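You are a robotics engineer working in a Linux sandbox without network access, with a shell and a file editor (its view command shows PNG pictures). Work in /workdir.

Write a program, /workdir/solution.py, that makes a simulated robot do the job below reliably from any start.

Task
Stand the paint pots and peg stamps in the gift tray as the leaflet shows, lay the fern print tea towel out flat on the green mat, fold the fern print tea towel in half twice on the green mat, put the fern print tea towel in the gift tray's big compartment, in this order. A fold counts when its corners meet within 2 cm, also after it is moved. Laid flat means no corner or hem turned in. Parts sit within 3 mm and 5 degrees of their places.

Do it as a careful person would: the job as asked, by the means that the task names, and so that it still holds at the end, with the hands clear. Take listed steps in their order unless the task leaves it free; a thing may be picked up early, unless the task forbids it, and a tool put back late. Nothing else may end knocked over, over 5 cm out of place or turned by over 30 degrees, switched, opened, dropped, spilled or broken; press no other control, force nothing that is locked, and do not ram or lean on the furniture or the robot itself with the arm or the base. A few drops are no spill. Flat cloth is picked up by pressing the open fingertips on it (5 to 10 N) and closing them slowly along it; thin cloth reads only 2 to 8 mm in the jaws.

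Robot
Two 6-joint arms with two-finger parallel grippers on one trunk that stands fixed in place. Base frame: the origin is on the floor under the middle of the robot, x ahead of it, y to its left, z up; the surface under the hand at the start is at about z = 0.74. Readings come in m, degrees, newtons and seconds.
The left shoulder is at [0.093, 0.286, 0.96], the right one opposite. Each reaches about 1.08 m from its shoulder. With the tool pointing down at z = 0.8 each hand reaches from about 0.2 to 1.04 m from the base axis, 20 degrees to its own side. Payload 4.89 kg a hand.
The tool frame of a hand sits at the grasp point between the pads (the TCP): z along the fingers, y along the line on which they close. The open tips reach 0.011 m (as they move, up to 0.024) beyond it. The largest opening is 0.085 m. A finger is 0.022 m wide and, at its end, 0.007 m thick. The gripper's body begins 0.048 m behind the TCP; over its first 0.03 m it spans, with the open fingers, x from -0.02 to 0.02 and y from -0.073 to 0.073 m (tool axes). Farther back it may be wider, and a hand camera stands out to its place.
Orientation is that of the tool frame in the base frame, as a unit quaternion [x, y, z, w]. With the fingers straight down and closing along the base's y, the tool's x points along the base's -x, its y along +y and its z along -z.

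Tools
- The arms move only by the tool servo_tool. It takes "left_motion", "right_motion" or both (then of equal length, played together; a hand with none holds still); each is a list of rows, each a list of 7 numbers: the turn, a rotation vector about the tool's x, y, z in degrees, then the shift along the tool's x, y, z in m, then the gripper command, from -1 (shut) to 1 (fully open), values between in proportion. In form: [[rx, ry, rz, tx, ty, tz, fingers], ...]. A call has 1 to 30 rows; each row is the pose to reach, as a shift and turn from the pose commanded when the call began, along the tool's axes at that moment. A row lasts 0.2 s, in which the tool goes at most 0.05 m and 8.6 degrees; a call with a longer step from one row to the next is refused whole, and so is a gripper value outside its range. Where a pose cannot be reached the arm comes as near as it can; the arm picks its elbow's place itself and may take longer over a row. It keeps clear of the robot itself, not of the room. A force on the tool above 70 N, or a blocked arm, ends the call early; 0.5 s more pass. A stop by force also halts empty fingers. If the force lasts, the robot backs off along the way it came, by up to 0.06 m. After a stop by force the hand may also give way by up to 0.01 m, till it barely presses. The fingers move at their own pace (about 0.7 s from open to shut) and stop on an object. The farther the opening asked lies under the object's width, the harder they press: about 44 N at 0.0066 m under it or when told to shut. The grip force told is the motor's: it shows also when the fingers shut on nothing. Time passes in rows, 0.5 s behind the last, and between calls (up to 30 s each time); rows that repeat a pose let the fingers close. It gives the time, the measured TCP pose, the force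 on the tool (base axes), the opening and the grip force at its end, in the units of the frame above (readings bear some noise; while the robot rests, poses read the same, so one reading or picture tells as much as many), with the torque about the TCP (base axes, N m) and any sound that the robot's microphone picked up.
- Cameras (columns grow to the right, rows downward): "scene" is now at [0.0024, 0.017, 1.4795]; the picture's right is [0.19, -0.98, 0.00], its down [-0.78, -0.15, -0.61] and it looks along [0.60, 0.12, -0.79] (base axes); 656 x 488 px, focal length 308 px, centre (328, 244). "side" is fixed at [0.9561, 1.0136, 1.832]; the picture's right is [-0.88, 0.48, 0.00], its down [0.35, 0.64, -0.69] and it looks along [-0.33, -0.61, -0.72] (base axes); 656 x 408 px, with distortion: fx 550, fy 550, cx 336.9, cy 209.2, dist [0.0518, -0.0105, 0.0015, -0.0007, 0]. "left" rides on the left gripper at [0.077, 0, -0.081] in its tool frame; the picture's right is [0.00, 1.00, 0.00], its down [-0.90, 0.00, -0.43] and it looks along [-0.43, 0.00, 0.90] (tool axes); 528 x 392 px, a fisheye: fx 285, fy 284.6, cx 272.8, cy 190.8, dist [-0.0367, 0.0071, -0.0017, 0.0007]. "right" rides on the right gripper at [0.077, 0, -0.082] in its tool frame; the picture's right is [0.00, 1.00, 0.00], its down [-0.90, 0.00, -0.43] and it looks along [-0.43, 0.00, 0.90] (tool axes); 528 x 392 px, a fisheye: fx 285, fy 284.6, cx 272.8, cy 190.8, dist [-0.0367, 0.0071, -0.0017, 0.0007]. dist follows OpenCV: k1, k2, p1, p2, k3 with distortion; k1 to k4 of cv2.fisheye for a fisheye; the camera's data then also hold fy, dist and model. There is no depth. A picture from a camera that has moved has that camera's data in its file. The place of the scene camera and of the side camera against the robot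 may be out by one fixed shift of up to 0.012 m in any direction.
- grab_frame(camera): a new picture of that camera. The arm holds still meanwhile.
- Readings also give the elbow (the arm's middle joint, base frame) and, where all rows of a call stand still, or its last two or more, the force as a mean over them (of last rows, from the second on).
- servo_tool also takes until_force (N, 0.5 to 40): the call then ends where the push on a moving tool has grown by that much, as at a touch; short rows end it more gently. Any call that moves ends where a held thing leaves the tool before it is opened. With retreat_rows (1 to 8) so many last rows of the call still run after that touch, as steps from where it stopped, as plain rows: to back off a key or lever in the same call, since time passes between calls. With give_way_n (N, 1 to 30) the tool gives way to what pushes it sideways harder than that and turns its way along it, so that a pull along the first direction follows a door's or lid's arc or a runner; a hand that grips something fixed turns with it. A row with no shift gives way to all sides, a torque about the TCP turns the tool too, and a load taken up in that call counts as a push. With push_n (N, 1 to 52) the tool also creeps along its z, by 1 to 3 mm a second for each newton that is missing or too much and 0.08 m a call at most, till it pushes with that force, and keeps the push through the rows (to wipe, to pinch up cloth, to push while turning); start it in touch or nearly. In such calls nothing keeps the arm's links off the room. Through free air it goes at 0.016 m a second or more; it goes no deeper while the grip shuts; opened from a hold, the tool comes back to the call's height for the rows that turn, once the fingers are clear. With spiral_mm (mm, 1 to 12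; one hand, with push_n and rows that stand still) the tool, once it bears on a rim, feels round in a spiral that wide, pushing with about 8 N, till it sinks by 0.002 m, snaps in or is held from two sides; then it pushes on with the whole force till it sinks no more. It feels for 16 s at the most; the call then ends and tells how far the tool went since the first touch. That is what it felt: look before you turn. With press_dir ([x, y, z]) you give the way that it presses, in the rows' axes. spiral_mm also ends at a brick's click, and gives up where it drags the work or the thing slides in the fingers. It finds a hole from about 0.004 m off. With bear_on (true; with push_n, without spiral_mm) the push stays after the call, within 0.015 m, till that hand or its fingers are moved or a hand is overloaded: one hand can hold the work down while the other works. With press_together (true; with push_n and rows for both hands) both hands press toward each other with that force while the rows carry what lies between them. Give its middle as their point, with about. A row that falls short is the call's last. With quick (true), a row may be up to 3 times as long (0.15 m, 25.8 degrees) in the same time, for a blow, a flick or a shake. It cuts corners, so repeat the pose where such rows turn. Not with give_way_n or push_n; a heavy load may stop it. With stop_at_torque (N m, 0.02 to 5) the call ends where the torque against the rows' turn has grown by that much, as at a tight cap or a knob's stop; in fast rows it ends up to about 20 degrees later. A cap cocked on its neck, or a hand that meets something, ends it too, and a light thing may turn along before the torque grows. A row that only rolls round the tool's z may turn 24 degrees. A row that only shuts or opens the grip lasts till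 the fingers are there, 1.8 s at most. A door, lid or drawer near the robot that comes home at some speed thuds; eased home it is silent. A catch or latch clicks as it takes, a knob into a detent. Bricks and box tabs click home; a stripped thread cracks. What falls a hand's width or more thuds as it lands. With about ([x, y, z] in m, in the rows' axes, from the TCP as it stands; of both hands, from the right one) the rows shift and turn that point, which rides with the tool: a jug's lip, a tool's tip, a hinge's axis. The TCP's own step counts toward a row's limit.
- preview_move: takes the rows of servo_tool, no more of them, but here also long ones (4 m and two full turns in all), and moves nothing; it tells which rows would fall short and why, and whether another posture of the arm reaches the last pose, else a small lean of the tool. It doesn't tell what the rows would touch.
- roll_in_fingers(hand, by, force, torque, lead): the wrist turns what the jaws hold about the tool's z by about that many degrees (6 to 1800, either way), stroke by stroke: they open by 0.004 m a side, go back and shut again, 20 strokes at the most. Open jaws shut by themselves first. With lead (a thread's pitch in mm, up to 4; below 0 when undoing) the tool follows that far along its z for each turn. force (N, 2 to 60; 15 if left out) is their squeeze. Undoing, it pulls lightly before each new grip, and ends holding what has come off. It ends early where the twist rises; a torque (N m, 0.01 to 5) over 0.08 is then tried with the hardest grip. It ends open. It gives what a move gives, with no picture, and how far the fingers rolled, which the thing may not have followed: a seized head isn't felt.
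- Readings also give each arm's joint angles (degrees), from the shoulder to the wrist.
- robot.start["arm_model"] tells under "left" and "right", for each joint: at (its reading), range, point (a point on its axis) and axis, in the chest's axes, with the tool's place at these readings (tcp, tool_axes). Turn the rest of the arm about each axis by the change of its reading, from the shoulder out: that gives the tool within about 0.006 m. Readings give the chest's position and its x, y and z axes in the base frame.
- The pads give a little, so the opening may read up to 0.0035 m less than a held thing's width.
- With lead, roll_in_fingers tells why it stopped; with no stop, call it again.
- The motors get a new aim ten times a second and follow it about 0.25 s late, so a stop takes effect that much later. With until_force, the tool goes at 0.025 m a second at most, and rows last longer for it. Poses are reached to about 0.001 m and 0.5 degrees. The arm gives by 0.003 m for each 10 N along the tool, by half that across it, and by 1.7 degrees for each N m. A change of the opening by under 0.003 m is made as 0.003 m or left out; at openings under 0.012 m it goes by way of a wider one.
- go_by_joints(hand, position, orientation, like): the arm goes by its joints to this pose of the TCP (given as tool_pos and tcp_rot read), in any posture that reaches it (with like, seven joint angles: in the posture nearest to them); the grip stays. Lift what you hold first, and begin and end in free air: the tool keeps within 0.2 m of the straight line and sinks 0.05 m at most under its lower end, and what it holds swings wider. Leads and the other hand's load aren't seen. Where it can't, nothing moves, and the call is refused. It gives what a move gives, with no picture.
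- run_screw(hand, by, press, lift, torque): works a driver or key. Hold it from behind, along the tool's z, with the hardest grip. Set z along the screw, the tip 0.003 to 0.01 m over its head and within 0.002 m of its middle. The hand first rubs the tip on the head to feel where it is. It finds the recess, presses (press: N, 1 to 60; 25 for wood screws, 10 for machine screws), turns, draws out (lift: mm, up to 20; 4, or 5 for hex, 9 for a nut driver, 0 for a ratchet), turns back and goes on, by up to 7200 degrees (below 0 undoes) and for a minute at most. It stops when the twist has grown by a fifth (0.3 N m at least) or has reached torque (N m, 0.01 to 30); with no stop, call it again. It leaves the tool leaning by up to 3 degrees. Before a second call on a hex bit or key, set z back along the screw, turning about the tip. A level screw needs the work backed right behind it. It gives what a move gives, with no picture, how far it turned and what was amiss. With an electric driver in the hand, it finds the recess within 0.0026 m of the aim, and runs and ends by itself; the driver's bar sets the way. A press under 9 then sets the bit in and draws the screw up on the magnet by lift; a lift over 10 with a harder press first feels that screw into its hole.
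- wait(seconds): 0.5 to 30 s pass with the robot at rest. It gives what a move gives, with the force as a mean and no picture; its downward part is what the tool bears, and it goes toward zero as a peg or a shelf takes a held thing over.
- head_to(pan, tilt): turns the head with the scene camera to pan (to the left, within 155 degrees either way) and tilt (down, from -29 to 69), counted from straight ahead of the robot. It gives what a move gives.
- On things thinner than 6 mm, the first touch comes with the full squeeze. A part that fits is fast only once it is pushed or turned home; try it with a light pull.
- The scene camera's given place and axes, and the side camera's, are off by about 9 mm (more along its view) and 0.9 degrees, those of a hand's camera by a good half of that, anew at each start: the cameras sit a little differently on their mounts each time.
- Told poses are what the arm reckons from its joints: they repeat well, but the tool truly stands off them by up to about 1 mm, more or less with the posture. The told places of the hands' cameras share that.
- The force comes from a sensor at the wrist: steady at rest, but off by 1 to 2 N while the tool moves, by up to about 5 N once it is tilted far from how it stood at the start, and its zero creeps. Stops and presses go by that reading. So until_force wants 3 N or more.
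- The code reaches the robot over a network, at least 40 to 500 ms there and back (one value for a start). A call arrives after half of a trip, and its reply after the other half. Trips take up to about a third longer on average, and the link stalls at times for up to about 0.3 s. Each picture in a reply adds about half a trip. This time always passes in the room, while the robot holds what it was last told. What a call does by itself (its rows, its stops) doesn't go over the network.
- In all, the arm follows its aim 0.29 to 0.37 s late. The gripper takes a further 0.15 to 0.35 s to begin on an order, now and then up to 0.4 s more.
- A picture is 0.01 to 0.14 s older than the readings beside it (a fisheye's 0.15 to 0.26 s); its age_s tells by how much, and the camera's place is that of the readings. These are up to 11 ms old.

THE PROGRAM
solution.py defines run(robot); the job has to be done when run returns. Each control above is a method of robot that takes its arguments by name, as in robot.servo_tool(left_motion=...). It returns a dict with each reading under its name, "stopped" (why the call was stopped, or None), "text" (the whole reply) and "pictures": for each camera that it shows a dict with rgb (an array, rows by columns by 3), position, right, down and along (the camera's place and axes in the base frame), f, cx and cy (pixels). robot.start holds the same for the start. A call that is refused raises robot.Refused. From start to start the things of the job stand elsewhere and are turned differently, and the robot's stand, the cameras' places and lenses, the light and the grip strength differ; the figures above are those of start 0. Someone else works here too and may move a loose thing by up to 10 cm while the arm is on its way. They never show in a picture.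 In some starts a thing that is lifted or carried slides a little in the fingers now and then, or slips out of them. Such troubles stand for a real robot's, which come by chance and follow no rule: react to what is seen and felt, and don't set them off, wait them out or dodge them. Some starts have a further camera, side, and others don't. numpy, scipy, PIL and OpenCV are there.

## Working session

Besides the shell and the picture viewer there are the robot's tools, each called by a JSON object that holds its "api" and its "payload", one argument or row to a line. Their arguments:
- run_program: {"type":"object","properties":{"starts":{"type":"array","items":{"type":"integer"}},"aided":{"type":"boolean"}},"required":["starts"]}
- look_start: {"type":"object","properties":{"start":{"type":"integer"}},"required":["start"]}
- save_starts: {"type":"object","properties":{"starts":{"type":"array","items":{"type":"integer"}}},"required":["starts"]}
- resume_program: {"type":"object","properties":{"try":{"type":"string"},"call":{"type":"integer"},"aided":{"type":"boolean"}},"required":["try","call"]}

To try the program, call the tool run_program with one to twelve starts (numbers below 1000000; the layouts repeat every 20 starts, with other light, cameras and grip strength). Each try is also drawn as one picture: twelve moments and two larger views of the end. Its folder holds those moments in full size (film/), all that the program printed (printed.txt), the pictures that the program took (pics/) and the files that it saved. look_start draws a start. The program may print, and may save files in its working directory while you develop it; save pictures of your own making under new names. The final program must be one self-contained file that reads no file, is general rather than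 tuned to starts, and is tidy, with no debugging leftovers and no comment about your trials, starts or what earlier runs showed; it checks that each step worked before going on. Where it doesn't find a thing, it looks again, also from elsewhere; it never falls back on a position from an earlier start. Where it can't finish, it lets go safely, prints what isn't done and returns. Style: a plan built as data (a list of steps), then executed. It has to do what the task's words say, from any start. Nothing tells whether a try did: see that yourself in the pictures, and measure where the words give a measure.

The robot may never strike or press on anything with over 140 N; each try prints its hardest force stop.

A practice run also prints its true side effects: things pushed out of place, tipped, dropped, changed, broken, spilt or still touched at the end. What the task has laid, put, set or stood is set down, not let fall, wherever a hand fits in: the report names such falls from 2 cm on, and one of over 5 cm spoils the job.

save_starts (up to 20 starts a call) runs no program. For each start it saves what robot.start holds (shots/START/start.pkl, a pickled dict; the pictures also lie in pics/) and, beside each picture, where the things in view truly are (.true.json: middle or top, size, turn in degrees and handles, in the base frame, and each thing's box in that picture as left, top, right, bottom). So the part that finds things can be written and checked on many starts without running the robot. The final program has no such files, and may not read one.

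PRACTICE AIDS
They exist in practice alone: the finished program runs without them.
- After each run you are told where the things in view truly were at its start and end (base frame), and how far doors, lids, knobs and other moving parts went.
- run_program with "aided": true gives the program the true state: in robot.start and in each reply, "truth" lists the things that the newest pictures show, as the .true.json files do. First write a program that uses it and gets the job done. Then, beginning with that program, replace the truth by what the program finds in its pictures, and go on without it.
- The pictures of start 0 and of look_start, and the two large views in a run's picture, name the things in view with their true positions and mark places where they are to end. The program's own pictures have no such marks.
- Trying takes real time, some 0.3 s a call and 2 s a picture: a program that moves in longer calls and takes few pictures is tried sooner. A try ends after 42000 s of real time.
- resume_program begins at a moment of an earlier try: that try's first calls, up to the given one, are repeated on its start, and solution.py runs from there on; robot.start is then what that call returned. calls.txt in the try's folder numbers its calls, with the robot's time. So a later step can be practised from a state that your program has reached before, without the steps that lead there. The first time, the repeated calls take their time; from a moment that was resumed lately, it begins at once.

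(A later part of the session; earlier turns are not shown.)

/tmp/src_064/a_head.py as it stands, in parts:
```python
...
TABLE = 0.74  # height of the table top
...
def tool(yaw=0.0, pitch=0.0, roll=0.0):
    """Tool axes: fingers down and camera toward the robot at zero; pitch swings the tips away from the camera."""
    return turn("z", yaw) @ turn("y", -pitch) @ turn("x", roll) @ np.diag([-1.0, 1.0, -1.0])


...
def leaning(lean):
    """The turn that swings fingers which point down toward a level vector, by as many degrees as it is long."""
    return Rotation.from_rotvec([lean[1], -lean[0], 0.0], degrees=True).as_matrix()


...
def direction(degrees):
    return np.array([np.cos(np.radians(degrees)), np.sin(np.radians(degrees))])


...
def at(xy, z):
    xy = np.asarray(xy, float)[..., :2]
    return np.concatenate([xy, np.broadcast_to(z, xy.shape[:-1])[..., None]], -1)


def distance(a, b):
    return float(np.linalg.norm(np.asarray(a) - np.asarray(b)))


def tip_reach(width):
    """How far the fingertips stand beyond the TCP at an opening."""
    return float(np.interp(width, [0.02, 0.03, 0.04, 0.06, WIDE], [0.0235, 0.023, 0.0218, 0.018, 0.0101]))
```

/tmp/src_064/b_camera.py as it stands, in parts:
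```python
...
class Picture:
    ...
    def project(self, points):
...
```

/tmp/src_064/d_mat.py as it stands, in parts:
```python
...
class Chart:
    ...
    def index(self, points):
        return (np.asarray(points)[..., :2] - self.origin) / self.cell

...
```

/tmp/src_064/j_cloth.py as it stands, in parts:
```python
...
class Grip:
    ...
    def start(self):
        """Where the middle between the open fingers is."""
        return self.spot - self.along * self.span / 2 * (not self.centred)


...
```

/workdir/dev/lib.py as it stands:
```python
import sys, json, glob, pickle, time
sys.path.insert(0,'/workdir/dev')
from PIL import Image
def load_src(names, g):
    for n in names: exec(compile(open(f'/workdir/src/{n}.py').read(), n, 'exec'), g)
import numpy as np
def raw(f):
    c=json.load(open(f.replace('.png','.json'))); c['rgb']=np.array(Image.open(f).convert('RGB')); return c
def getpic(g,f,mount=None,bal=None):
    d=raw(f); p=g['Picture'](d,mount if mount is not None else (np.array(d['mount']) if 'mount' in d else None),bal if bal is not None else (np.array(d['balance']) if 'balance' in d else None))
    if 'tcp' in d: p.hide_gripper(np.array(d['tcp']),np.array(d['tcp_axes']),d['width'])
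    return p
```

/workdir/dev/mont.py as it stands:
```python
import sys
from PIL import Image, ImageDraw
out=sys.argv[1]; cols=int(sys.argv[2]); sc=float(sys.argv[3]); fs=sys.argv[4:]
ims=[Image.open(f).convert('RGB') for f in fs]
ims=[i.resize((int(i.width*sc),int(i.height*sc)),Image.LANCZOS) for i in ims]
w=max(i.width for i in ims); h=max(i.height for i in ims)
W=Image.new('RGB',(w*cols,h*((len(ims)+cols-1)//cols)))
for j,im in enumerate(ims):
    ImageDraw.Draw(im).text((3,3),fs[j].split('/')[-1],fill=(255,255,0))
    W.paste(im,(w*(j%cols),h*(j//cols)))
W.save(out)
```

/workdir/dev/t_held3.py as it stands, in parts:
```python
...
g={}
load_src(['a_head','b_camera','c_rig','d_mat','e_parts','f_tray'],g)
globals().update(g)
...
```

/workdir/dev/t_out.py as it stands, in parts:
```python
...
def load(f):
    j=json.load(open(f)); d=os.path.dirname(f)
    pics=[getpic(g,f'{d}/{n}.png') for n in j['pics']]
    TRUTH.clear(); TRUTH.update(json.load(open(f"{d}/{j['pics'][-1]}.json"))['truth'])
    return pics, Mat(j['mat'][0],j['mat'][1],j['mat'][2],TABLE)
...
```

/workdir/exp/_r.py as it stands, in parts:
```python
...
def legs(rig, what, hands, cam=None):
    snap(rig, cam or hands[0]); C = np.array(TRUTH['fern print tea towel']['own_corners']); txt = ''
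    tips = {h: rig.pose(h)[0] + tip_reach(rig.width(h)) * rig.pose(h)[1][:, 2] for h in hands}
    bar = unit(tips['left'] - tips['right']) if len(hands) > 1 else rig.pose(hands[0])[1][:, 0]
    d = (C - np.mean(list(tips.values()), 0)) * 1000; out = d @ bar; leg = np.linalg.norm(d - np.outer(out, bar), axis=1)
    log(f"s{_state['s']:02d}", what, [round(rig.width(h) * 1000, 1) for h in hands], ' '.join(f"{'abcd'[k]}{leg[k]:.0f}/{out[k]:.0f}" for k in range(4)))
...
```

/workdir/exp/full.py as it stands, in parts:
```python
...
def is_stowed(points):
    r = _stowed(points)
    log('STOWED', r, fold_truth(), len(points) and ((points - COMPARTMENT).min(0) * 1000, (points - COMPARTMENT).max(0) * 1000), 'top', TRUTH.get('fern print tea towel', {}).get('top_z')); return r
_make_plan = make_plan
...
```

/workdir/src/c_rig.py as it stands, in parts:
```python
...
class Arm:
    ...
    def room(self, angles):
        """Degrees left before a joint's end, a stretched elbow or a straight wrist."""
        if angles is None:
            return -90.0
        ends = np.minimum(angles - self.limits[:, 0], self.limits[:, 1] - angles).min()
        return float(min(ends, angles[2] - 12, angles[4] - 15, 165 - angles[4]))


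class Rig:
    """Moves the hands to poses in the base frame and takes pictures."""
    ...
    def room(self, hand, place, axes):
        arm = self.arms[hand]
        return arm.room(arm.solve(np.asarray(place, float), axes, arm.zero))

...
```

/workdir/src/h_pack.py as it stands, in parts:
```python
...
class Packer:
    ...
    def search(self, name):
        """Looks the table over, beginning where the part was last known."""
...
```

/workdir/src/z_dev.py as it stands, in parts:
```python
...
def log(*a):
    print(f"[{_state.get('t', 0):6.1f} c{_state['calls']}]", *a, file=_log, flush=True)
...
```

```bash
cd /workdir && cat src/l_fold.py src/i_towel.py
```

```text
# ---------------------------------------------------------------- folding the towel and putting it in the tray

OVERHANG = 0.024  # how far the strip's end is laid out over the table's edge
NEARER = 0.07  # how much nearer than usual a look has to reach to see that end


def fits(outline, width, length):
    """Whether an outline is a rectangle whose sides lie within the (least, most) of a width and a length."""
    least, most = np.array([width, width, length, length]).T
    return bool((least < outline.sides()).all() and (outline.sides() < most).all() and outline.gaps().max() < 0.02)


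def is_strip(outline):
    return fits(outline, (0.138, 0.159), (0.415, 0.448))


def is_quarter(outline):
    return fits(outline, (0.138, 0.167), (0.204, 0.231))


def is_stowed(points):
    """Whether the towel's points, in the tray's axes, fill a quarter's rectangle inside the big compartment."""
    if len(points) < 100 or (np.abs(points - COMPARTMENT) > COMPARTMENT_HALF + 0.01).any(1).mean() > 0.005:
        return False
    width, length = sorted(cv2.minAreaRect(points.astype(np.float32))[1])
    return 0.135 < width < 0.178 and 0.195 < length < 0.242 and cv2.contourArea(cv2.convexHull(points.astype(np.float32))) > 0.88 * width * length


class Folder:
    """Folds by pinching up both ends of the middle line and drawing the hanging halves onto the mat together."""

    def __init__(self, cloth):
        self.cloth, self.rig, self.bench = cloth, cloth.rig, cloth.bench

    def side(self, angle):
        """The middle and the outward normal of the towel's side that faces most nearly that way on the mat."""
        frame, way = self.cloth.outline.frame(), direction(self.bench.mat.yaw + angle)
        sides = [((first + last) / 2, left_of(unit(first - last))) for first, last in zip(frame, np.roll(frame, -1, 0))]
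        return max(sides, key=lambda side: side[1] @ way)

    def aside(self):
        """How far to the left on the mat the strip lies, where both arms reach its ends."""
        centre = self.bench.mat.centre
        return min(np.interp(centre[0], [0.68, 0.78], [0.0, 0.08]) - centre[1], 0.14)

    def to_edge(self):
        """Slides the towel toward the robot till its near side stands out over the table's edge; gives the middle there."""
        mat, (near, outward) = self.bench.mat, self.side(180)
        spot = mat.point([-mat.half[0] - MARGIN, self.aside()])
        grip = Grip(near - 0.04 * outward, left_of(outward), -outward, centred=True, span=0.075)
        self.cloth.slide("left", grip, spot + (0.04 - OVERHANG) * direction(mat.yaw))
        return spot

    def first(self):
        """Brings the long hems together, and lays the strip lengthwise with its near end out over the table's edge."""
        cloth, mat, span = self.cloth, self.bench.mat, 0.07
        (left, outward), (right, _) = self.side(90), self.side(-90)
        cloth.pinch({hand: Grip(end - 0.016 * SIDE[hand] * outward, left_of(outward), -SIDE[hand] * outward, True, heading(outward), span)
                     for hand, end in zip(HANDS, (left, right))})
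        spread, depth, edge = cloth.spread(), (SHORT - span) / 2, -mat.half[0] - MARGIN
        cloth.swing(cloth.middle(), 0.03)
        cloth.stretch(spread + 0.025)
        cloth.swing(cloth.middle(), depth + 0.04, rest=2)
        cloth.swing(mat.point([edge - 0.04, 0.0]), depth + 0.04, wrap(mat.yaw + 90 - heading(cloth.bar())))
        cloth.swing(mat.point([edge - 0.04, 0.0]), 0.025, rest=2)
        cloth.swing(mat.point([edge + depth + 0.055, 0.0]), 0.018, step=0.015)
        ahead, aside = edge + LONG / 2, self.aside() - 0.04
        cloth.swing(mat.point([edge + depth + 0.08, 0.0]), depth + 0.045, step=0.015)
        cloth.swing(mat.point([ahead, aside + depth + 0.05]), depth + 0.045, -90, rest=2)
        for to_go, height in ((depth + 0.03, depth - 0.01), (0.04, 0.035)):
            cloth.swing(mat.point([ahead, aside + to_go]), height, step=0.012)
        cloth.swing(mat.point([ahead, aside + 0.005]), 0.018, step=0.012)
        cloth.swing(mat.point([ahead - OVERHANG, aside]), 0.013, lean=25 * direction(mat.yaw + 90), step=0.008)
        cloth.release(*HANDS, opening=0.026)
        if not is_strip(cloth.look(NEARER)):
            raise Trouble("the corners of the fold don't meet")

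    def second(self):
        """Takes the strip's near end, draws the strip in and lays that end on the far one."""
        cloth, mat = self.cloth, self.bench.mat
        if mat.local(self.side(180)[0])[0] > -mat.half[0] - MARGIN - OVERHANG / 2:
            self.to_edge()
            cloth.look(NEARER)
        (far, _), (left, outward), (right, inward) = self.side(0), self.side(90), self.side(-90)
        way, edge = left_of(unit(inward - outward)), (mat.point([-mat.half[0] - MARGIN, 0.0]), direction(mat.yaw + 90))
        spots = {"left": crossing((left - 0.016 * outward, way), edge), "right": crossing((right - 0.014 * inward, way), edge)}
        cloth.clasp(spots, direction(mat.yaw))
        skew, reach = wrap(heading(way) + 90 - heading(cloth.bar())), (far - cloth.middle()[:2]) @ way
        start = cloth.middle()[:2] - (mat.local(far)[0] - np.clip(0.8 - mat.centre[0], 0.05, 0.11)) * way
        half = reach - LONG / 2 - 0.01
        cloth.swing(start, 0.012, lean=25 * way, step=0.015)
        for along, height, lean in ((0.5, 0.48, 15), (1.0, 0.82, 0), (1.5, 0.42, -15), (1.82, 0.12, -25), (2.0, 0.0, -30)):
            cloth.swing(start + along * half * way, 0.018 + height * half, 2 * skew / 5, lean=lean * way, step=0.02)
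        cloth.release(*HANDS, opening=0.03)
        if not is_quarter(cloth.look()):
            raise Trouble("the corners of the fold don't meet")

    def stow(self):
        """Slides the second crease over the table's edge, takes it and draws the towel over the rim into the big compartment."""
        cloth, mat, tray = self.cloth, self.bench.mat, self.bench.tray
        length = cloth.outline.sides()[2:].mean()
        cloth.clasp({"left": self.to_edge()}, direction(mat.yaw))
        depth, way = length - OVERHANG + 0.002, direction(90 + wrap(tray.yaw - 90, 180))
        rim, lean = tray.point(COMPARTMENT) - tray.half[0] * way, -25 * way
        cloth.swing(cloth.middle()[:2] + 0.15 * depth * direction(mat.yaw), 0.5 * depth, step=0.02)
        cloth.swing(cloth.middle()[:2] + 0.4 * depth * direction(mat.yaw), depth + 0.07, step=0.02)
        cloth.swing(rim - 0.035 * way, depth + 0.07, heading(way) - mat.yaw, lean=lean)
        cloth.swing(rim - 0.035 * way, depth + 0.008, lean=lean, rest=3)
        for along, height in ((0.23, 0.85), (0.45, 0.72), (0.65, 0.45), (0.76, 0.2)):
            cloth.swing(rim + along * depth * way, TRAY_RIM - TABLE + height * depth, lean=lean, step=0.015)
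        cloth.swing(tray.point(COMPARTMENT) + (depth - length / 2 - 0.002) * way, 0.02, lean=lean, step=0.012)
        cloth.release("left", opening=0.024)
        if not is_stowed(tray.local(cloth.look_at_tray()[0])):
            raise Trouble("the towel doesn't lie neatly in the big compartment")


# ---------------------------------------------------------------- seeing the towel

LONG, SHORT = 0.434, 0.295  # the towel's sides
PACE = 0.002  # spacing of an outline's points


def is_white(colour):
    red, green, blue = np.moveaxis(colour, -1, 0)
    return (red > 0.88 * green) & (red < 1.14 * green) & (blue > 0.82 * green) & (blue < 1.08 * green)


def towel_at_tray(picture, tray, mat):
    """The points of the largest white patch in or beside the tray, and how deep each lies inside its edge."""
    chart = Chart(tray.point(COMPARTMENT), 0.3, 0.002)
    colour = chart.view(picture, smooth(picture), TRAY_FLOOR + 0.004)
    in_tray = (np.abs(tray.local(chart.points)) < tray.half + 0.01).all(-1)
    ahead = mat.local(chart.points)[..., 0]
    white = is_white(colour) & (colour[..., 1] > np.percentile(colour[in_tray, 1], 30)) & (in_tray | (np.abs(ahead) < mat.half[0] + 0.02))
    patch = ndimage.binary_fill_holes(closed(largest(opened(white, 2)), 6))
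    return chart.points[patch], ndimage.distance_transform_edt(patch)[patch] * chart.cell


def towel_mask(picture, chart, mat):
    """Where a picture shows the towel on a chart of the table top, and where it shows anything at all."""
    colour = chart.view(picture, smooth(picture, 0.6), TABLE)
    seen = chart.view(picture, picture.clear.astype(np.float32), TABLE) > 0.99
    red, green, blue = np.moveaxis(colour, -1, 0)
    on_mat = (np.abs(mat.local(chart.points)) < mat.half - 0.003).all(-1)
    bare = is_mat(colour) & (blue < 0.885 * green)
    level = np.median(green[bare & on_mat & seen]) if (bare & on_mat & seen).any() else 80.0
    white = is_white(colour) & (green > 0.95 * level)
    teal = (red < 0.9 * green) & (blue > 0.885 * green) & (green > 0.8 * level)
    brown = (red > 1.1 * green) & (red < 1.8 * green) & (blue + 0.36 * red > 1.21 * green) & (blue < 0.9 * green) & (green > 0.6 * level)
    cloth = np.where(on_mat, ~bare & (colour.max(-1) > 0.4 * level), white | teal | brown) & seen
    labels, count = ndimage.label(opened(closed(opened(cloth, 1), 1), 2))
    pieces = 1 + np.flatnonzero(ndimage.sum(white & on_mat, labels, 1 + np.arange(count)) * chart.cell ** 2 > 0.001)
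    return ndimage.binary_fill_holes(np.isin(labels, pieces)), seen


def resample(ring):
    """A closed line with its points evenly spaced."""
    ring = np.r_[ring, ring[:1]]
    steps = np.r_[0, np.cumsum(np.linalg.norm(np.diff(ring[:, :2], axis=0), axis=1))]
    marks = np.linspace(0, steps[-1], int(steps[-1] / PACE), endpoint=False)
    return np.stack([np.interp(marks, steps, column) for column in ring.T], -1)


def fit_line(points):
    """Middle, direction (from the first point to the last) and scatter of the line through points."""
    middle = points.mean(0)
    way = np.linalg.svd(points - middle, full_matrices=False)[2][0]
    way = way * np.sign(way @ (points[-1] - points[0]) + 1e-12)
    return middle, way, float(np.std((points - middle) @ left_of(way)))


def crossing(line, other):
    """Where two lines, each given by a point and a direction, meet."""
    return line[0] + line[1] * ((other[0] - line[0]) @ left_of(other[1])) / (line[1] @ left_of(other[1]))


def signed_depth(mask):
    """How many cells each cell lies inside a mask's edge; below zero outside."""
    depth = ndimage.distance_transform_edt(mask) - ndimage.distance_transform_edt(~mask)
    return depth - 0.5 * np.sign(depth)


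class Corner:
    """A bend of the outline: its tip, the ways along both edges, and how unlike a bare corner of the towel it is."""

    def __init__(self, outline, index):
        arcs = [outline.arc(index + way * 4, index + way * 20) for way in (1, -1)]
        (first, ahead, scatter), (second, behind, other_scatter) = (fit_line(arc[:, :2]) for arc in arcs)
        self.angle = (heading(behind) - heading(ahead)) % 360
        self.inward = direction(heading(ahead) + self.angle / 2)
        self.tip = outline.points[index]
        if 25 < self.angle < 155:
            self.tip = crossing((first, ahead), (second, behind))
        self.height = max(float(np.mean(arc[:, 2])) for arc in arcs)
        self.flaw = (abs(self.angle - 90) / 15 + max(self.height - 0.003, 0) / 0.008 + max(scatter, other_scatter) / 0.002
                     + max(distance(self.tip, outline.points[index]) - 0.004, 0) / 0.005)


class Outline:
    """The towel's outline from above, anticlockwise, with the height of the edge from its shift between views."""

    def __init__(self, pictures, mat, nearer=0.0):
        chart = self.chart = Chart(mat.point([-nearer / 2, 0.0]), mat.half + [0.028 + nearer / 2, 0.07], 0.0012)
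        masks, seen = (np.array(layers) for layers in zip(*(towel_mask(p, chart, mat) for p in pictures)))
        self.mask = ndimage.binary_fill_holes(largest(2 * masks.sum(0) >= np.maximum(seen.sum(0), 1)))
        if self.mask.sum() * chart.cell ** 2 < 0.004:
            raise Trouble("the towel isn't to be seen")
        ring = max(cv2.findContours(self.mask.astype(np.uint8), cv2.RETR_EXTERNAL, cv2.CHAIN_APPROX_NONE)[0], key=len)[::-1, 0]
        ring = resample(ndimage.gaussian_filter1d(chart.point(ring), 1.5, axis=0, mode="wrap"))
        tangents = np.roll(ring, -2, 0) - np.roll(ring, 2, 0)
        normals = tangents[:, ::-1] * [1, -1] / np.maximum(np.linalg.norm(tangents, axis=1, keepdims=True), 1e-9)
        cells = chart.index(ring)[:, ::-1].T
        shifts, slopes, weights = [], [], []
        for picture, mask, clear in zip(pictures, masks, seen):
            shifts.append(ndimage.map_coordinates(signed_depth(mask), cells, order=1, mode="nearest") * chart.cell)
            slopes.append(((ring - picture.place[:2]) * normals).sum(1) / (picture.place[2] - TABLE))
            margin = chart.lookup(ndimage.distance_transform_edt(clear), ring) * chart.cell
            weights.append(margin > np.abs(shifts[-1]) + 0.004)
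        shifts, slopes, weights = np.array(shifts), np.array(slopes), np.array(weights) + 1e-6
        shift, slope = (np.average(values, axis=0, weights=weights) for values in (shifts, slopes))
        moments = [ndimage.gaussian_filter1d((weights * (slopes - slope) * values).sum(0), 2, mode="wrap")
                   for values in (shifts - shift, slopes - slope)]
        heights = np.clip(moments[0] / (moments[1] + 0.003), 0, 0.06)
        ring = resample(np.c_[ring + normals * (shift - heights * slope)[:, None], heights])
        self.points, self.heights = ring[:, :2], ring[:, 2]
        self.area = cv2.contourArea(self.points.astype(np.float32))
        self.centre = chart.points[self.mask].mean(0)
        self.corners = self.find_corners()

    def arc(self, first, last):
        """The points from one index to another, with their heights."""
        indices = np.arange(first, last, 1 if last > first else -1) % len(self.points)
        return np.c_[self.points[indices], self.heights[indices]]

    def find_corners(self):
        """The convex bends, the most corner-like first."""
        ahead, behind = (np.roll(self.points, way, 0) - self.points for way in (-8, 8))
        bend = ahead[:, 0] * behind[:, 1] - ahead[:, 1] * behind[:, 0]
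        angles = np.degrees(np.arctan2(bend, (ahead * behind).sum(1))) % 360
        peaks = np.flatnonzero((angles == ndimage.minimum_filter1d(angles, 13, mode="wrap")) & (angles < 150))
        return sorted((Corner(self, index) for index in peaks), key=lambda corner: corner.flaw)

    def frame(self):
        """The four points, anticlockwise, where the lines along the sides of a roughly rectangular outline meet."""
        box = cv2.boxPoints(cv2.minAreaRect(self.points.astype(np.float32))).astype(float)
        box = sorted(box, key=lambda point: heading(point - box.mean(0)))
        lines = []
        for first, last in zip(box, np.roll(box, -1, 0)):
            along, inward = ((self.points - first) @ way for way in (unit(last - first), left_of(unit(last - first))))
            side = self.points[(np.abs(along / distance(first, last) - 0.5) < 0.42) & (inward < 0.04)]
            lines.append(fit_line(side if len(side) > 10 else np.array([first, last])))
        return np.array([crossing(lines[k - 1], lines[k]) for k in range(4)])

    def sides(self):
        """The lengths of the frame's sides, the shortest first."""
        frame = self.frame()
        return np.sort(np.linalg.norm(frame - np.roll(frame, 1, 0), axis=1))

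    def gaps(self):
        """How far the outline stays from each point of the frame."""
        return np.linalg.norm(self.points - self.frame()[:, None], axis=2).min(1)

    def corner_near(self, point):
        return min(self.corners, key=lambda corner: distance(corner.tip, point))

    def shift(self, picture, spot, mat):
        """How far the outline around a spot is off in a closer picture; None if it doesn't fit there."""
        chart = Chart(spot, 0.2, 0.001)
        mask, seen = towel_mask(picture, chart, mat)
        points = picture.on_plane(picture.project(at(self.points, TABLE + self.heights)), TABLE)
        margin = ndimage.distance_transform_edt(np.pad(seen, 1))[1:-1, 1:-1] * chart.cell
        points = points[chart.lookup(margin, points) > 0.012]
        if len(points) < 20 or not mask.any():
            return None
        weights = np.exp(-np.linalg.norm(points - spot, axis=1) / 0.06)
        depths = signed_depth(mask) * chart.cell

        def gaps(shift):
            return ndimage.map_coordinates(depths, chart.index(points + shift)[:, ::-1].T, order=1, mode="nearest")

        shift = least_squares(lambda s: np.r_[weights * gaps(s), 0.1 * s], np.zeros(2), x_scale=0.01, loss="soft_l1", f_scale=0.001).x
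        return shift if np.average(np.abs(gaps(shift)), weights=weights) < 0.008 and np.linalg.norm(shift) < 0.015 else None
```

```bash
cd /workdir && python dev/mont.py dev/m.png 3 0.95 runs/065_start40/o04.png runs/065_start40/o07.png runs/065_start56/o07.png runs/065_start56/o10.png runs/065_start53/o13.png runs/065_start46/o15.png
```

```text
(no output)
```

View /workdir/dev/m.png

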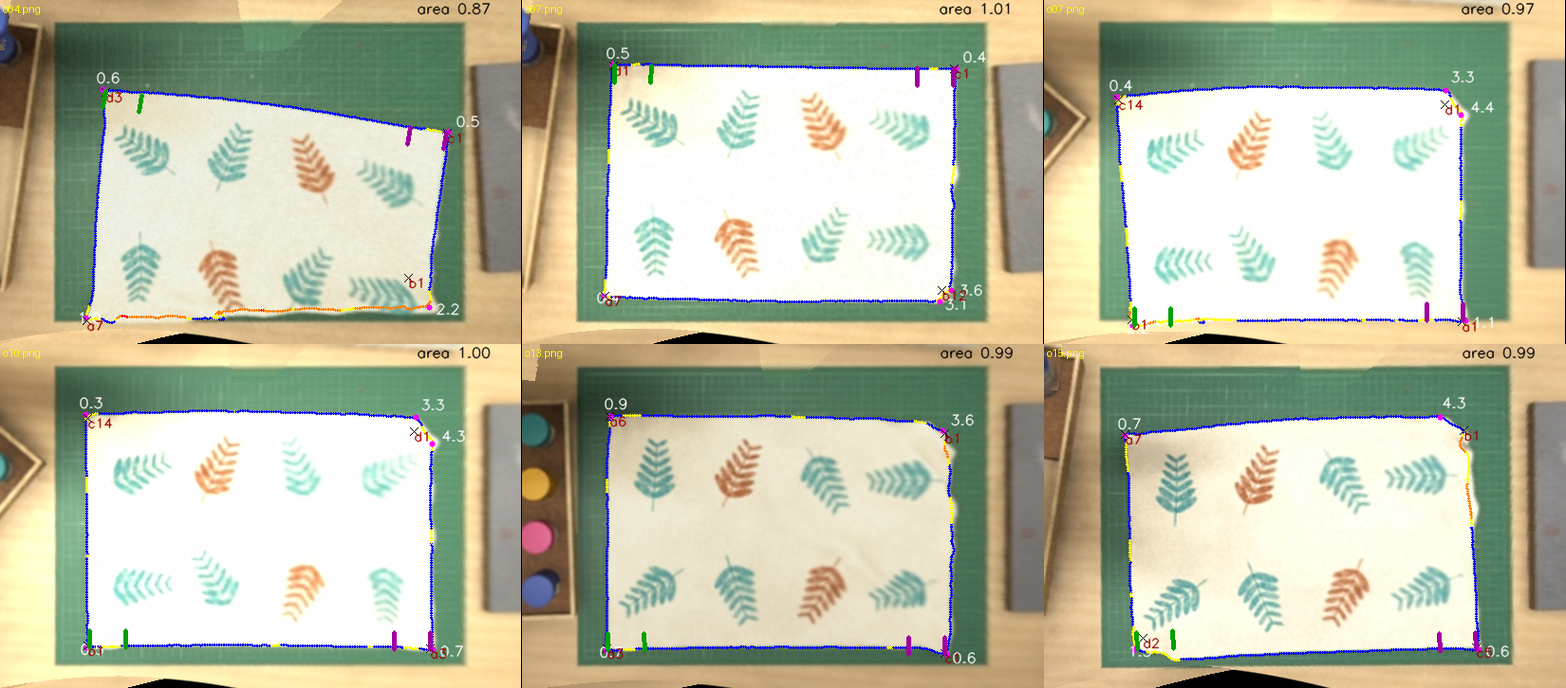

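```bash
cd /workdir && python - <<'EOF'
import re
for s in (44,46,53,40,56):
    L=open(f'runs/065_start{s}/log.txt').read().split('\n')
    print('==',s)
    for i,l in enumerate(L):
        m=re.search(r'(o\d\d) area ([\d.]+).*T (\[\[.*\]\])',l)
        if m and float(m[2])>.94:
            C=eval(m[3]); pics=[]
            for k in L[i+1:i+12]:
                if 'pic p' in k: pics.append(k.split('pic ')[1][:6])
                if 'pinch' in k: break
            print(m[1],m[2],' '.join(f"{n}({c[0]},{c[1]},{c[2]-740})" for n,c in zip('abcd',C)),pics)
EOF
```

```text
== 44
o09 1.00 a(399,277,4) b(392,-153,6) c(678,-155,1) d(683,265,18) ['p095_l', 'p096_r', 'p097_l']
o10 0.98 a(395,271,3) b(394,-139,5) c(669,-162,1) d(680,261,19) ['p101_l', 'p102_r', 'p103_l']
o11 0.99 a(410,287,3) b(401,-143,4) c(674,-158,1) d(690,265,19) ['p107_l', 'p108_r', 'p109_l']
o12 0.99 a(404,279,2) b(395,-135,4) c(670,-162,1) d(686,262,19) ['p113_l', 'p114_r', 'p115_l']
o13 0.99 a(404,277,3) b(389,-137,1) c(670,-161,1) d(686,262,19) ['p119_l', 'p120_r', 'p121_l']
o14 0.99 a(406,285,3) b(412,-143,3) c(684,-154,1) d(686,270,18) ['p125_l', 'p126_r', 'p127_l']
o15 0.99 a(453,308,3) b(418,-122,3) c(701,-153,1) d(740,267,14) ['p131_l', 'p132_r', 'p133_l']
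== 46
o11 0.95 a(865,245,7) b(860,-183,1) c(591,-188,11) d(596,222,1) ['p112_l', 'p113_r', 'p114_l']
o12 0.98 a(877,248,7) b(880,-180,1) c(608,-196,4) d(608,220,1) ['p118_l', 'p119_r', 'p120_l']
o13 0.97 a(854,257,7) b(884,-171,2) c(612,-203,4) d(587,211,1) ['p124_l', 'p125_r', 'p126_l']
o15 0.99 a(879,248,7) b(883,-180,1) c(608,-195,5) d(620,226,2) ['p136_l', 'p137_r', 'p138_l']
o16 0.99 a(878,251,7) b(884,-177,1) c(610,-195,5) d(618,227,2) ['p142_r', 'p143_r']
== 53
o09 0.95 a(677,186,1) b(650,-239,1) c(391,-242,8) d(384,181,4) ['p106_l', 'p107_r', 'p108_l']
o10 0.99 a(713,177,3) b(714,-239,1) c(430,-251,5) d(420,183,4) ['p112_l', 'p113_r', 'p114_l']
o11 0.98 a(708,188,6) b(707,-238,1) c(424,-232,4) d(417,167,3) ['p118_l', 'p119_r', 'p120_l']
o12 1.00 a(704,181,6) b(689,-244,1) c(411,-250,4) d(411,184,3) ['p124_l', 'p125_r', 'p126_l']
o13 0.99 a(700,188,6) b(679,-236,1) c(401,-236,1) d(407,191,3) ['p130_l', 'p131_r', 'p132_l']
o14 0.99 a(703,188,6) b(688,-238,1) c(412,-240,1) d(409,186,3) ['p136_l', 'p137_r', 'p138_l']
o15 1.00 a(704,194,6) b(692,-231,1) c(409,-235,1) d(411,195,3) ['p142_l', 'p143_l']
== 40
o05 1.00 a(424,295,6) b(427,-129,12) c(706,-149,1) d(716,280,1) ['p080_l', 'p081_r', 'p082_l']
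o06 1.00 a(413,293,7) b(422,-133,12) c(703,-148,1) d(705,285,1) ['p086_l', 'p087_r', 'p088_l']
o07 1.01 a(417,294,7) b(425,-132,12) c(705,-147,1) d(709,283,1) ['p092_l', 'p093_r', 'p094_l']
o08 1.00 a(413,295,7) b(422,-132,12) c(702,-146,1) d(706,288,1) ['p098_l', 'p099_r', 'p100_l']
o09 1.01 a(412,292,7) b(425,-135,12) c(707,-144,1) d(703,286,1) ['p104_l', 'p105_l']
o19 0.96 a(672,305,1) b(666,-122,1) c(384,-130,10) d(382,278,1) ['p154_l', 'p155_r', 'p156_l']
o20 0.98 a(709,292,1) b(725,-130,1) c(438,-156,8) d(417,271,1) ['p160_l', 'p161_r', 'p162_l']
== 56
o07 0.97 a(484,-229,1) b(487,188,1) c(765,205,14) d(759,-208,1) ['p081_l', 'p082_r', 'p083_l']
o08 1.00 a(504,-245,1) b(510,187,1) c(795,187,14) d(778,-225,1) ['p087_l', 'p088_r', 'p089_l']
o09 1.00 a(508,-247,3) b(510,187,1) c(797,188,14) d(781,-224,1) ['p093_l', 'p094_r', 'p095_l']
o10 1.00 a(506,-245,3) b(510,188,1) c(798,188,14) d(781,-225,1) ['p099_l', 'p100_r', 'p101_l']
o11 1.01 a(508,-245,4) b(508,188,1) c(797,192,13) d(784,-222,1) ['p105_l', 'p106_r', 'p107_l']
o12 1.00 a(509,-246,3) b(512,188,1) c(799,188,13) d(782,-226,1) ['p111_l', 'p112_l']
o16 0.96 a(558,-273,6) b(520,158,1) c(803,192,11) d(805,-237,3) ['p132_l', 'p133_r', 'p134_l']
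```

```bash
cd /workdir/dev && cat > zoomc.py <<'EOF'
# zoomc.py run:first:last:corner ...  closest views of a true corner
from lib import *
g={}
load_src(['a_head','b_camera'],g); globals().update(g)
rows=[]
for a in sys.argv[1:]:
    run,i,j,c=a.split(':'); V=[]
    for k in range(int(i),int(j)+1):
        for f in glob.glob(f'../runs/{run}/p{k:03d}_*.png'):
            d=raw(f); p=getpic(g,f); C=np.array(d['truth']['fern print tea towel']['own_corners'])['abcd'.index(c)]
            if C[2]>0.78: continue
            px=p.project(C[None])[0]
            if 20<px[0]<508 and 20<px[1]<372 and p.clear[int(px[1]),int(px[0])]: V.append((distance(C,p.place),f,px,d['rgb'],C))
    V.sort(key=lambda v:v[0]); ims=[]
    for dist,f,px,rgb,C in V[:4]:
        s=380/(0.11*285/dist)
        M=np.array([[s,0,190-s*px[0]],[0,s,190-s*px[1]]]); im=cv2.warpAffine(rgb,M,(380,380),flags=cv2.INTER_CUBIC)[...,::-1].copy()
        gy=im.astype(float); lo,hi=np.percentile(gy,30),np.percentile(gy,99.5)
        im=(255*np.clip(gy/hi,0,1)**1.8).astype(np.uint8)
        cv2.circle(im,(190,190),3,(0,0,255),1)
        cv2.putText(im,f'{run[-7:]} {f.split("/")[-1][:6]} {c} z{(C[2]-.74)*1000:.0f} d{dist:.2f}',(4,14),0,0.5,(0,255,255),1,cv2.LINE_AA); ims.append(im)
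    rows.append(np.hstack(ims+[np.zeros((380,380,3),np.uint8)]*(4-len(ims))))
cv2.imwrite('m.png',np.vstack(rows))
EOF
python zoomc.py 065_start44:128:133:d 065_start40:83:105:b 065_start56:84:112:d
```

```text
(no output)
```

View /workdir/dev/m.png

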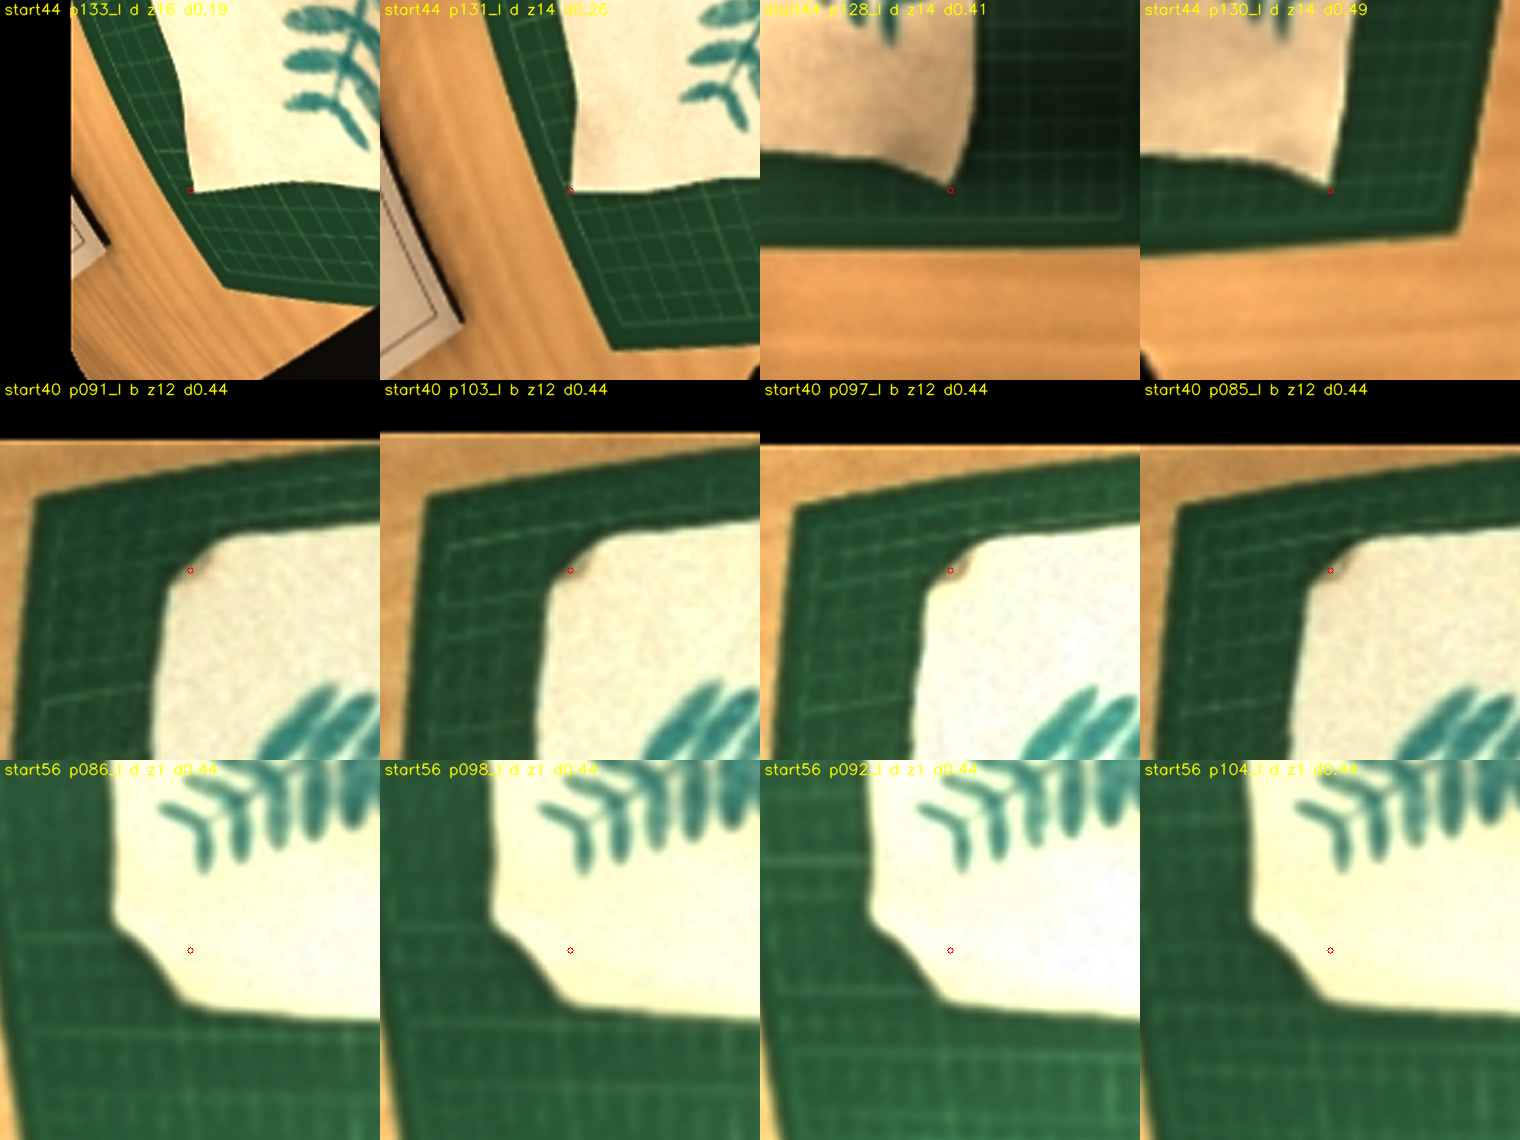

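```bash
cd /workdir && ls -t exp | head -50 | tr '\n' ' '; echo; ls -t dev | head -30 | tr '\n' ' '; echo; for f in $(ls -t exp/*.py | grep -v res.py | head -40); do echo "$f: $(grep -h '^def \|^# \|^class ' $f | cut -c1-70 | head -7 | tr '\n' ';')"; done | cut -c1-330; python - <<'EOF'
import pickle,glob,json
for s in range(20):
    f=glob.glob(f'shots/{s}/pics/*scene.true.json')
    if f:
        t=json.load(open(f[0])); t=t['things'] if isinstance(t,dict) else t
        m=[x for x in t if x['name']=='green mat'][0]; print(s,m.get('top',m.get('centre')),end='; ')
st=pickle.load(open('shots/0/start.pkl','rb')); print(st['arm_model']['left'])
EOF
```

```text
full.py pv2.py _r.py r17.py res.py res.json pv.py r16.py r15.py r14.py r13.py r12.py r11.py r10.py r9.py t5.py r8.py r7.py r6.py r5.py r4.py t4.py r3.py r2.py r1.py t3.py t2.py t1.py parts1.py dbg.py survey.py e5.py e4.py e2.py e3.py e1.py 
m.png zoomc.py t_held3.py t_held2.py held.pkl t_held.py t_hole.py fs.py names.py t_k.py t_p2.py t_moves.py t_stow.py t_ins.py mkres.py t_reach.py m2.png t_x.py l.sh x.sh crop.py corners.py ts.sh tl.sh t_frame.py m1.png t_zoom.py o col.py t_out.py 
exp/full.py: def _spy_flat(self, o):;def _spy_torque(self, hand, lever):;def _spy_found(self):;def _spy_fold(name, is_neat):;def _spy_clasp(self, spots, way):;def is_stowed(points):;def make_plan(bench, cloth):;
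exp/pv2.py: def rows_to(rig, hand, poses):;def run(robot):;
exp/_r.py: def resumed(robot):;def legs(rig, what, hands, cam=None):;def true_tray(rig):;def in_tray(tray):;def watch(rig):;def folds(bench, cloth, first, last=3, cams=None):;def run(robot):;
exp/r17.py: def hang(cloth, f, what):;def start(robot):;def pin(cloth, f, tilt, s, span=0.034):;def drag(cloth, f, force, back=0.04):;
exp/pv.py: def rows_to(rig, hand, poses):;def run(robot):;
exp/r16.py: def legs(rig, what, hands, cam=None):;def true_tray(rig):;def in_tray(tray):;def watch(rig):;def folds(bench, cloth, first, last=3, cams=None):;
exp/r15.py: def legs(rig, what, hands, cam=None):;def true_tray(rig):;def in_tray(tray):;def _spy_comb(self, *a):;def finish(bench, cloth, first):;
exp/r14.py: def legs(rig, what, hands, cam=None):;def comb(cloth, depth, end, angle, after=0.0, aside=0.0, extra=0.015, ;def fold_a(bench, cloth, span=0.085, inset=0.016, after=12, **k):;def hem_line(cloth):;def fold_b(bench, cloth, span=0.042, fresh=True, insets=(0.025, 0.016);def fold_b1(bench, cloth, span=0.085, fresh=True, h
exp/r13.py: def legs(rig, what, hands, cam=None):;def comb(cloth, depth, end, angle, after=0.0, aside=0.0):;def fold_a(bench, cloth, span=0.085, inset=0.016):;def fold_b(bench, cloth, span=0.085, fresh=True, inset=0.02, pitch=12);
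exp/r12.py: def hang2(robot, stages=((0.085, 0.03), (0.072, 0.016)), inset=0.022, ;
exp/r11.py: def fold2(robot, span=0.085, inset=0.022, inset_crease=0.022, low=0.02;
exp/r10.py: def watch(rig, what):;def run(robot):;
exp/r9.py: def run(robot):;
exp/t5.py: def _spy_flat(self, o):;def _spy_take(self, grips, by_hem, bar):;def run(robot):;
exp/r8.py: def corners():;def run(robot):;
exp/r7.py: def corners():;def edge_pinch(cloth, hand, edge, inward, span, force, drop, gap=0.004;def run(robot):;
exp/r6.py: def _spy_swing(self, *a, **k):;def run(robot):;
exp/r5.py: def run(robot):;
exp/r4.py: def corners():;def trial(cloth, hand, spot, along, span, force, centred=True, steps=4;def run(robot):;
exp/t4.py: def run(robot):;
exp/r3.py: def rel(rig, hand, k, note):;def run(robot):;
exp/r2.py: def corners():;def run(robot):;
exp/r1.py: def shake(cloth, offsets):;def run(robot):;
exp/t3.py: def run(robot):;
exp/t2.py: def run(robot):;
exp/t1.py: def run(robot):;
exp/parts1.py: def run(robot):;
exp/dbg.py: def run(robot):;
exp/survey.py: def run(robot):;
exp/e5.py: def run(robot):;
exp/e4.py: def run(robot):;
exp/e2.py: def run(robot):;
exp/e3.py: def run(robot):;
exp/e1.py: def run(robot):;
0 [0.575, 0.07, 0.74]; 1 [0.775, -0.08, 0.74]; 2 [0.725, 0.07, 0.74]; 3 [0.775, -0.03, 0.74]; 4 [0.575, 0.07, 0.74]; 5 [0.675, 0.07, 0.74]; 6 [0.775, 0.02, 0.74]; 7 [0.675, 0.07, 0.74]; 8 [0.775, -0.03, 0.74]; 9 [0.725, -0.03, 0.74]; 10 [0.625, 0.07, 0.74]; 11 [0.725, 0.07, 0.74]; 12 [0.675, -0.03, 0.74]; 13 [0.575, -0.03, 0.74]; 14 [0.775, 0.02, 0.74]; 15 [0.575, 0.07, 0.74]; 16 [0.675, -0.03, 0.74]; 17 [0.725, 0.07, 0.74]; 18 [0.675, -0.08, 0.74]; 19 [0.725, -0.03, 0.74]; {'at': [-13.97, -15.02, 0.0, 111.03, 95.93, 89.93, -13.85], 'range': [[-170.0, 170.0], [-95.0, 112.0], [0.0, 0.0], [2.0, 164.0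], [-66.0, 273.0], [-170.0, 170.0], [-175.0, 175.0]], 'point': [[0.06, 0.42, 0.0], [0.0933, 0.2861, 0.0], [0.0933, 0.2861, 0.0], [-0.0452, 0.3866, 0.4105], [0.3331, 0.4807, 0.3694], [0.3638, 0.3575, 0.3694], [0.4607, 0.3814, 0.2693]], 'axis': [[0.0, 0.0, -1.0], [-0.2413, 0.9704, 0.0], [0.0, 0.0, 0.0], [-0.2413, 0.9704, 0.0], [0.2413, -0.9704, 0.0], [0.9704, 0.2413, -0.0014], [0.001, 0.0015, 1.0]], 'slides': [False, False, False, False, False, False, False], 'tcp': [0.4605, 0.3812, 0.1273], 'tool_axes': [[-1.0, -0.002, 0.001], [-0.002, 1.0, -0.0015], [-0.001, -0.0015, -1.0]]}
```

```bash
cd /workdir/dev && cat ../exp/pv2.py | cut -c1-220; cat > t_r2.py <<'EOF'
from lib import *
g={}
load_src(['a_head','b_camera','c_rig'],g); globals().update(g)
st=pickle.load(open('../shots/0/start.pkl','rb'))
class R: start=st
rig=Rig(R)
for xe in (0.345,0.395,0.445):
  print('edge',xe)
  for lean,head,cam in ((38,0,-90),(38,0,90),(25,0,-90),(25,0,90),(15,0,-90),(38,-25,-90),(38,25,-90),(25,-25,-90),(25,25,-90)):
    row=[]
    for y in (0.1,0.14,0.18,0.22,0.26,0.3):
        way=direction(head); axes=leaning(lean*way)@tool(head+cam); under=-axes[:,1]*np.sign(axes[2,1])
        def jaw(out,h,o): return at(np.array([xe,y])-out*way,TABLE+h)-under*o/2-tip_reach(o)*axes[:,2]
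        row.append(min(rig.room('left',jaw(*a),axes) for a in ((0.03,0.06,0.05),(0.03,-0.028,0.05),(0.004,0.003,0.0))))
    print(lean,head,cam,np.round(row))
EOF
python t_r2.py
```

```text
def rows_to(rig, hand, poses):
    origin, frame = rig.aim[hand]
    return [np.r_[Rotation.from_matrix(frame.T @ axes).as_rotvec(degrees=True), frame.T @ (place - origin), np.clip(2 * opening / WIDE - 1, -1, 1)].tolist() for place, axes, opening in poses]
@guarded
def run(robot):
    spy = Spy(robot); rig = Rig(spy)
    for xe in (0.345, 0.395, 0.445):
      for y0 in (-0.08, -0.03, 0.02, 0.07):
        def jaw(hand, tilt, out, height, opening):
            s = SIDE[hand]; axes = leaning([tilt, 0]) @ tool(-90 * s); under = -axes[:, 1] * np.sign(axes[2, 1])
            return np.array([xe - out, y0 + s * 0.2, TABLE + height]) - under * opening / 2 - tip_reach(opening) * axes[:, 2], axes, opening
        r = rig.move(**{h: jaw(h, 10, 0.0, 0.15, 0.07) for h in HANDS})
        line = []
        for tilt in (20, 26, 32, 38):
            rep = robot.preview_move(**{h + '_motion': rows_to(rig, h, [jaw(h, tilt, 0.03, 0.1, 0.07), jaw(h, tilt, 0.035, -0.028, 0.07), jaw(h, tilt, 0.004, 0.003, 0.07)]) for h in HANDS})
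            line.append(rep['text'][:230].replace('\n', ' '))
        log(xe, y0, r, [[round(rig.room(h, *jaw(h, t, 0.035, -0.028, 0.07)[:2])) for h in HANDS] for t in (26, 38)], line)
edge 0.345
38 0 -90 [ 16.  10.   4.  -2.  -9. -90.]
38 0 90 [ 16.  10.   4.  -2.  -9. -90.]
25 0 -90 [18. 13.  7.  2. -3. -7.]
25 0 90 [18. 13.  7.  2. -3. -7.]
15 0 -90 [21. 16. 11.  6.  2. -2.]
38 -25 -90 [  7.   1.  -5. -20. -90. -26.]
38 25 -90 [26. 20. 14.  9.  3. -2.]
25 -25 -90 [ 13.   8.   3.  -2.  -7. -12.]
25 25 -90 [25. 20. 14.  9.  4. -1.]
edge 0.395
38 0 -90 [19. 14.  8.  3. -2. -7.]
38 0 90 [19. 14.  8.  3. -2. -7.]
25 0 -90 [22. 17. 13.  8.  4.  0.]
25 0 90 [22. 17. 13.  8.  4.  0.]
15 0 -90 [26. 21. 17. 13.  9.  6.]
38 -25 -90 [ 11.   6.   1.  -4.  -8. -12.]
38 25 -90 [29. 24. 18. 13.  8.  3.]
25 -25 -90 [18. 13.  9.  5.  1. -2.]
25 25 -90 [29. 24. 19. 14. 10.  6.]
edge 0.445
38 0 -90 [23. 18. 14.  9.  5.  1.]
38 0 90 [23. 18. 13.  9.  5.  1.]
25 0 -90 [27. 23. 18. 14. 11.  8.]
25 0 90 [27. 23. 18. 14. 11.  8.]
15 0 -90 [31. 27. 23. 19. 16. 13.]
38 -25 -90 [17. 12.  8.  4.  0. -2.]
38 25 -90 [33. 28. 23. 18. 14.  9.]
25 -25 -90 [23. 19. 15. 12.  9.  6.]
25 25 -90 [34. 29. 24. 20. 16. 13.]
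```

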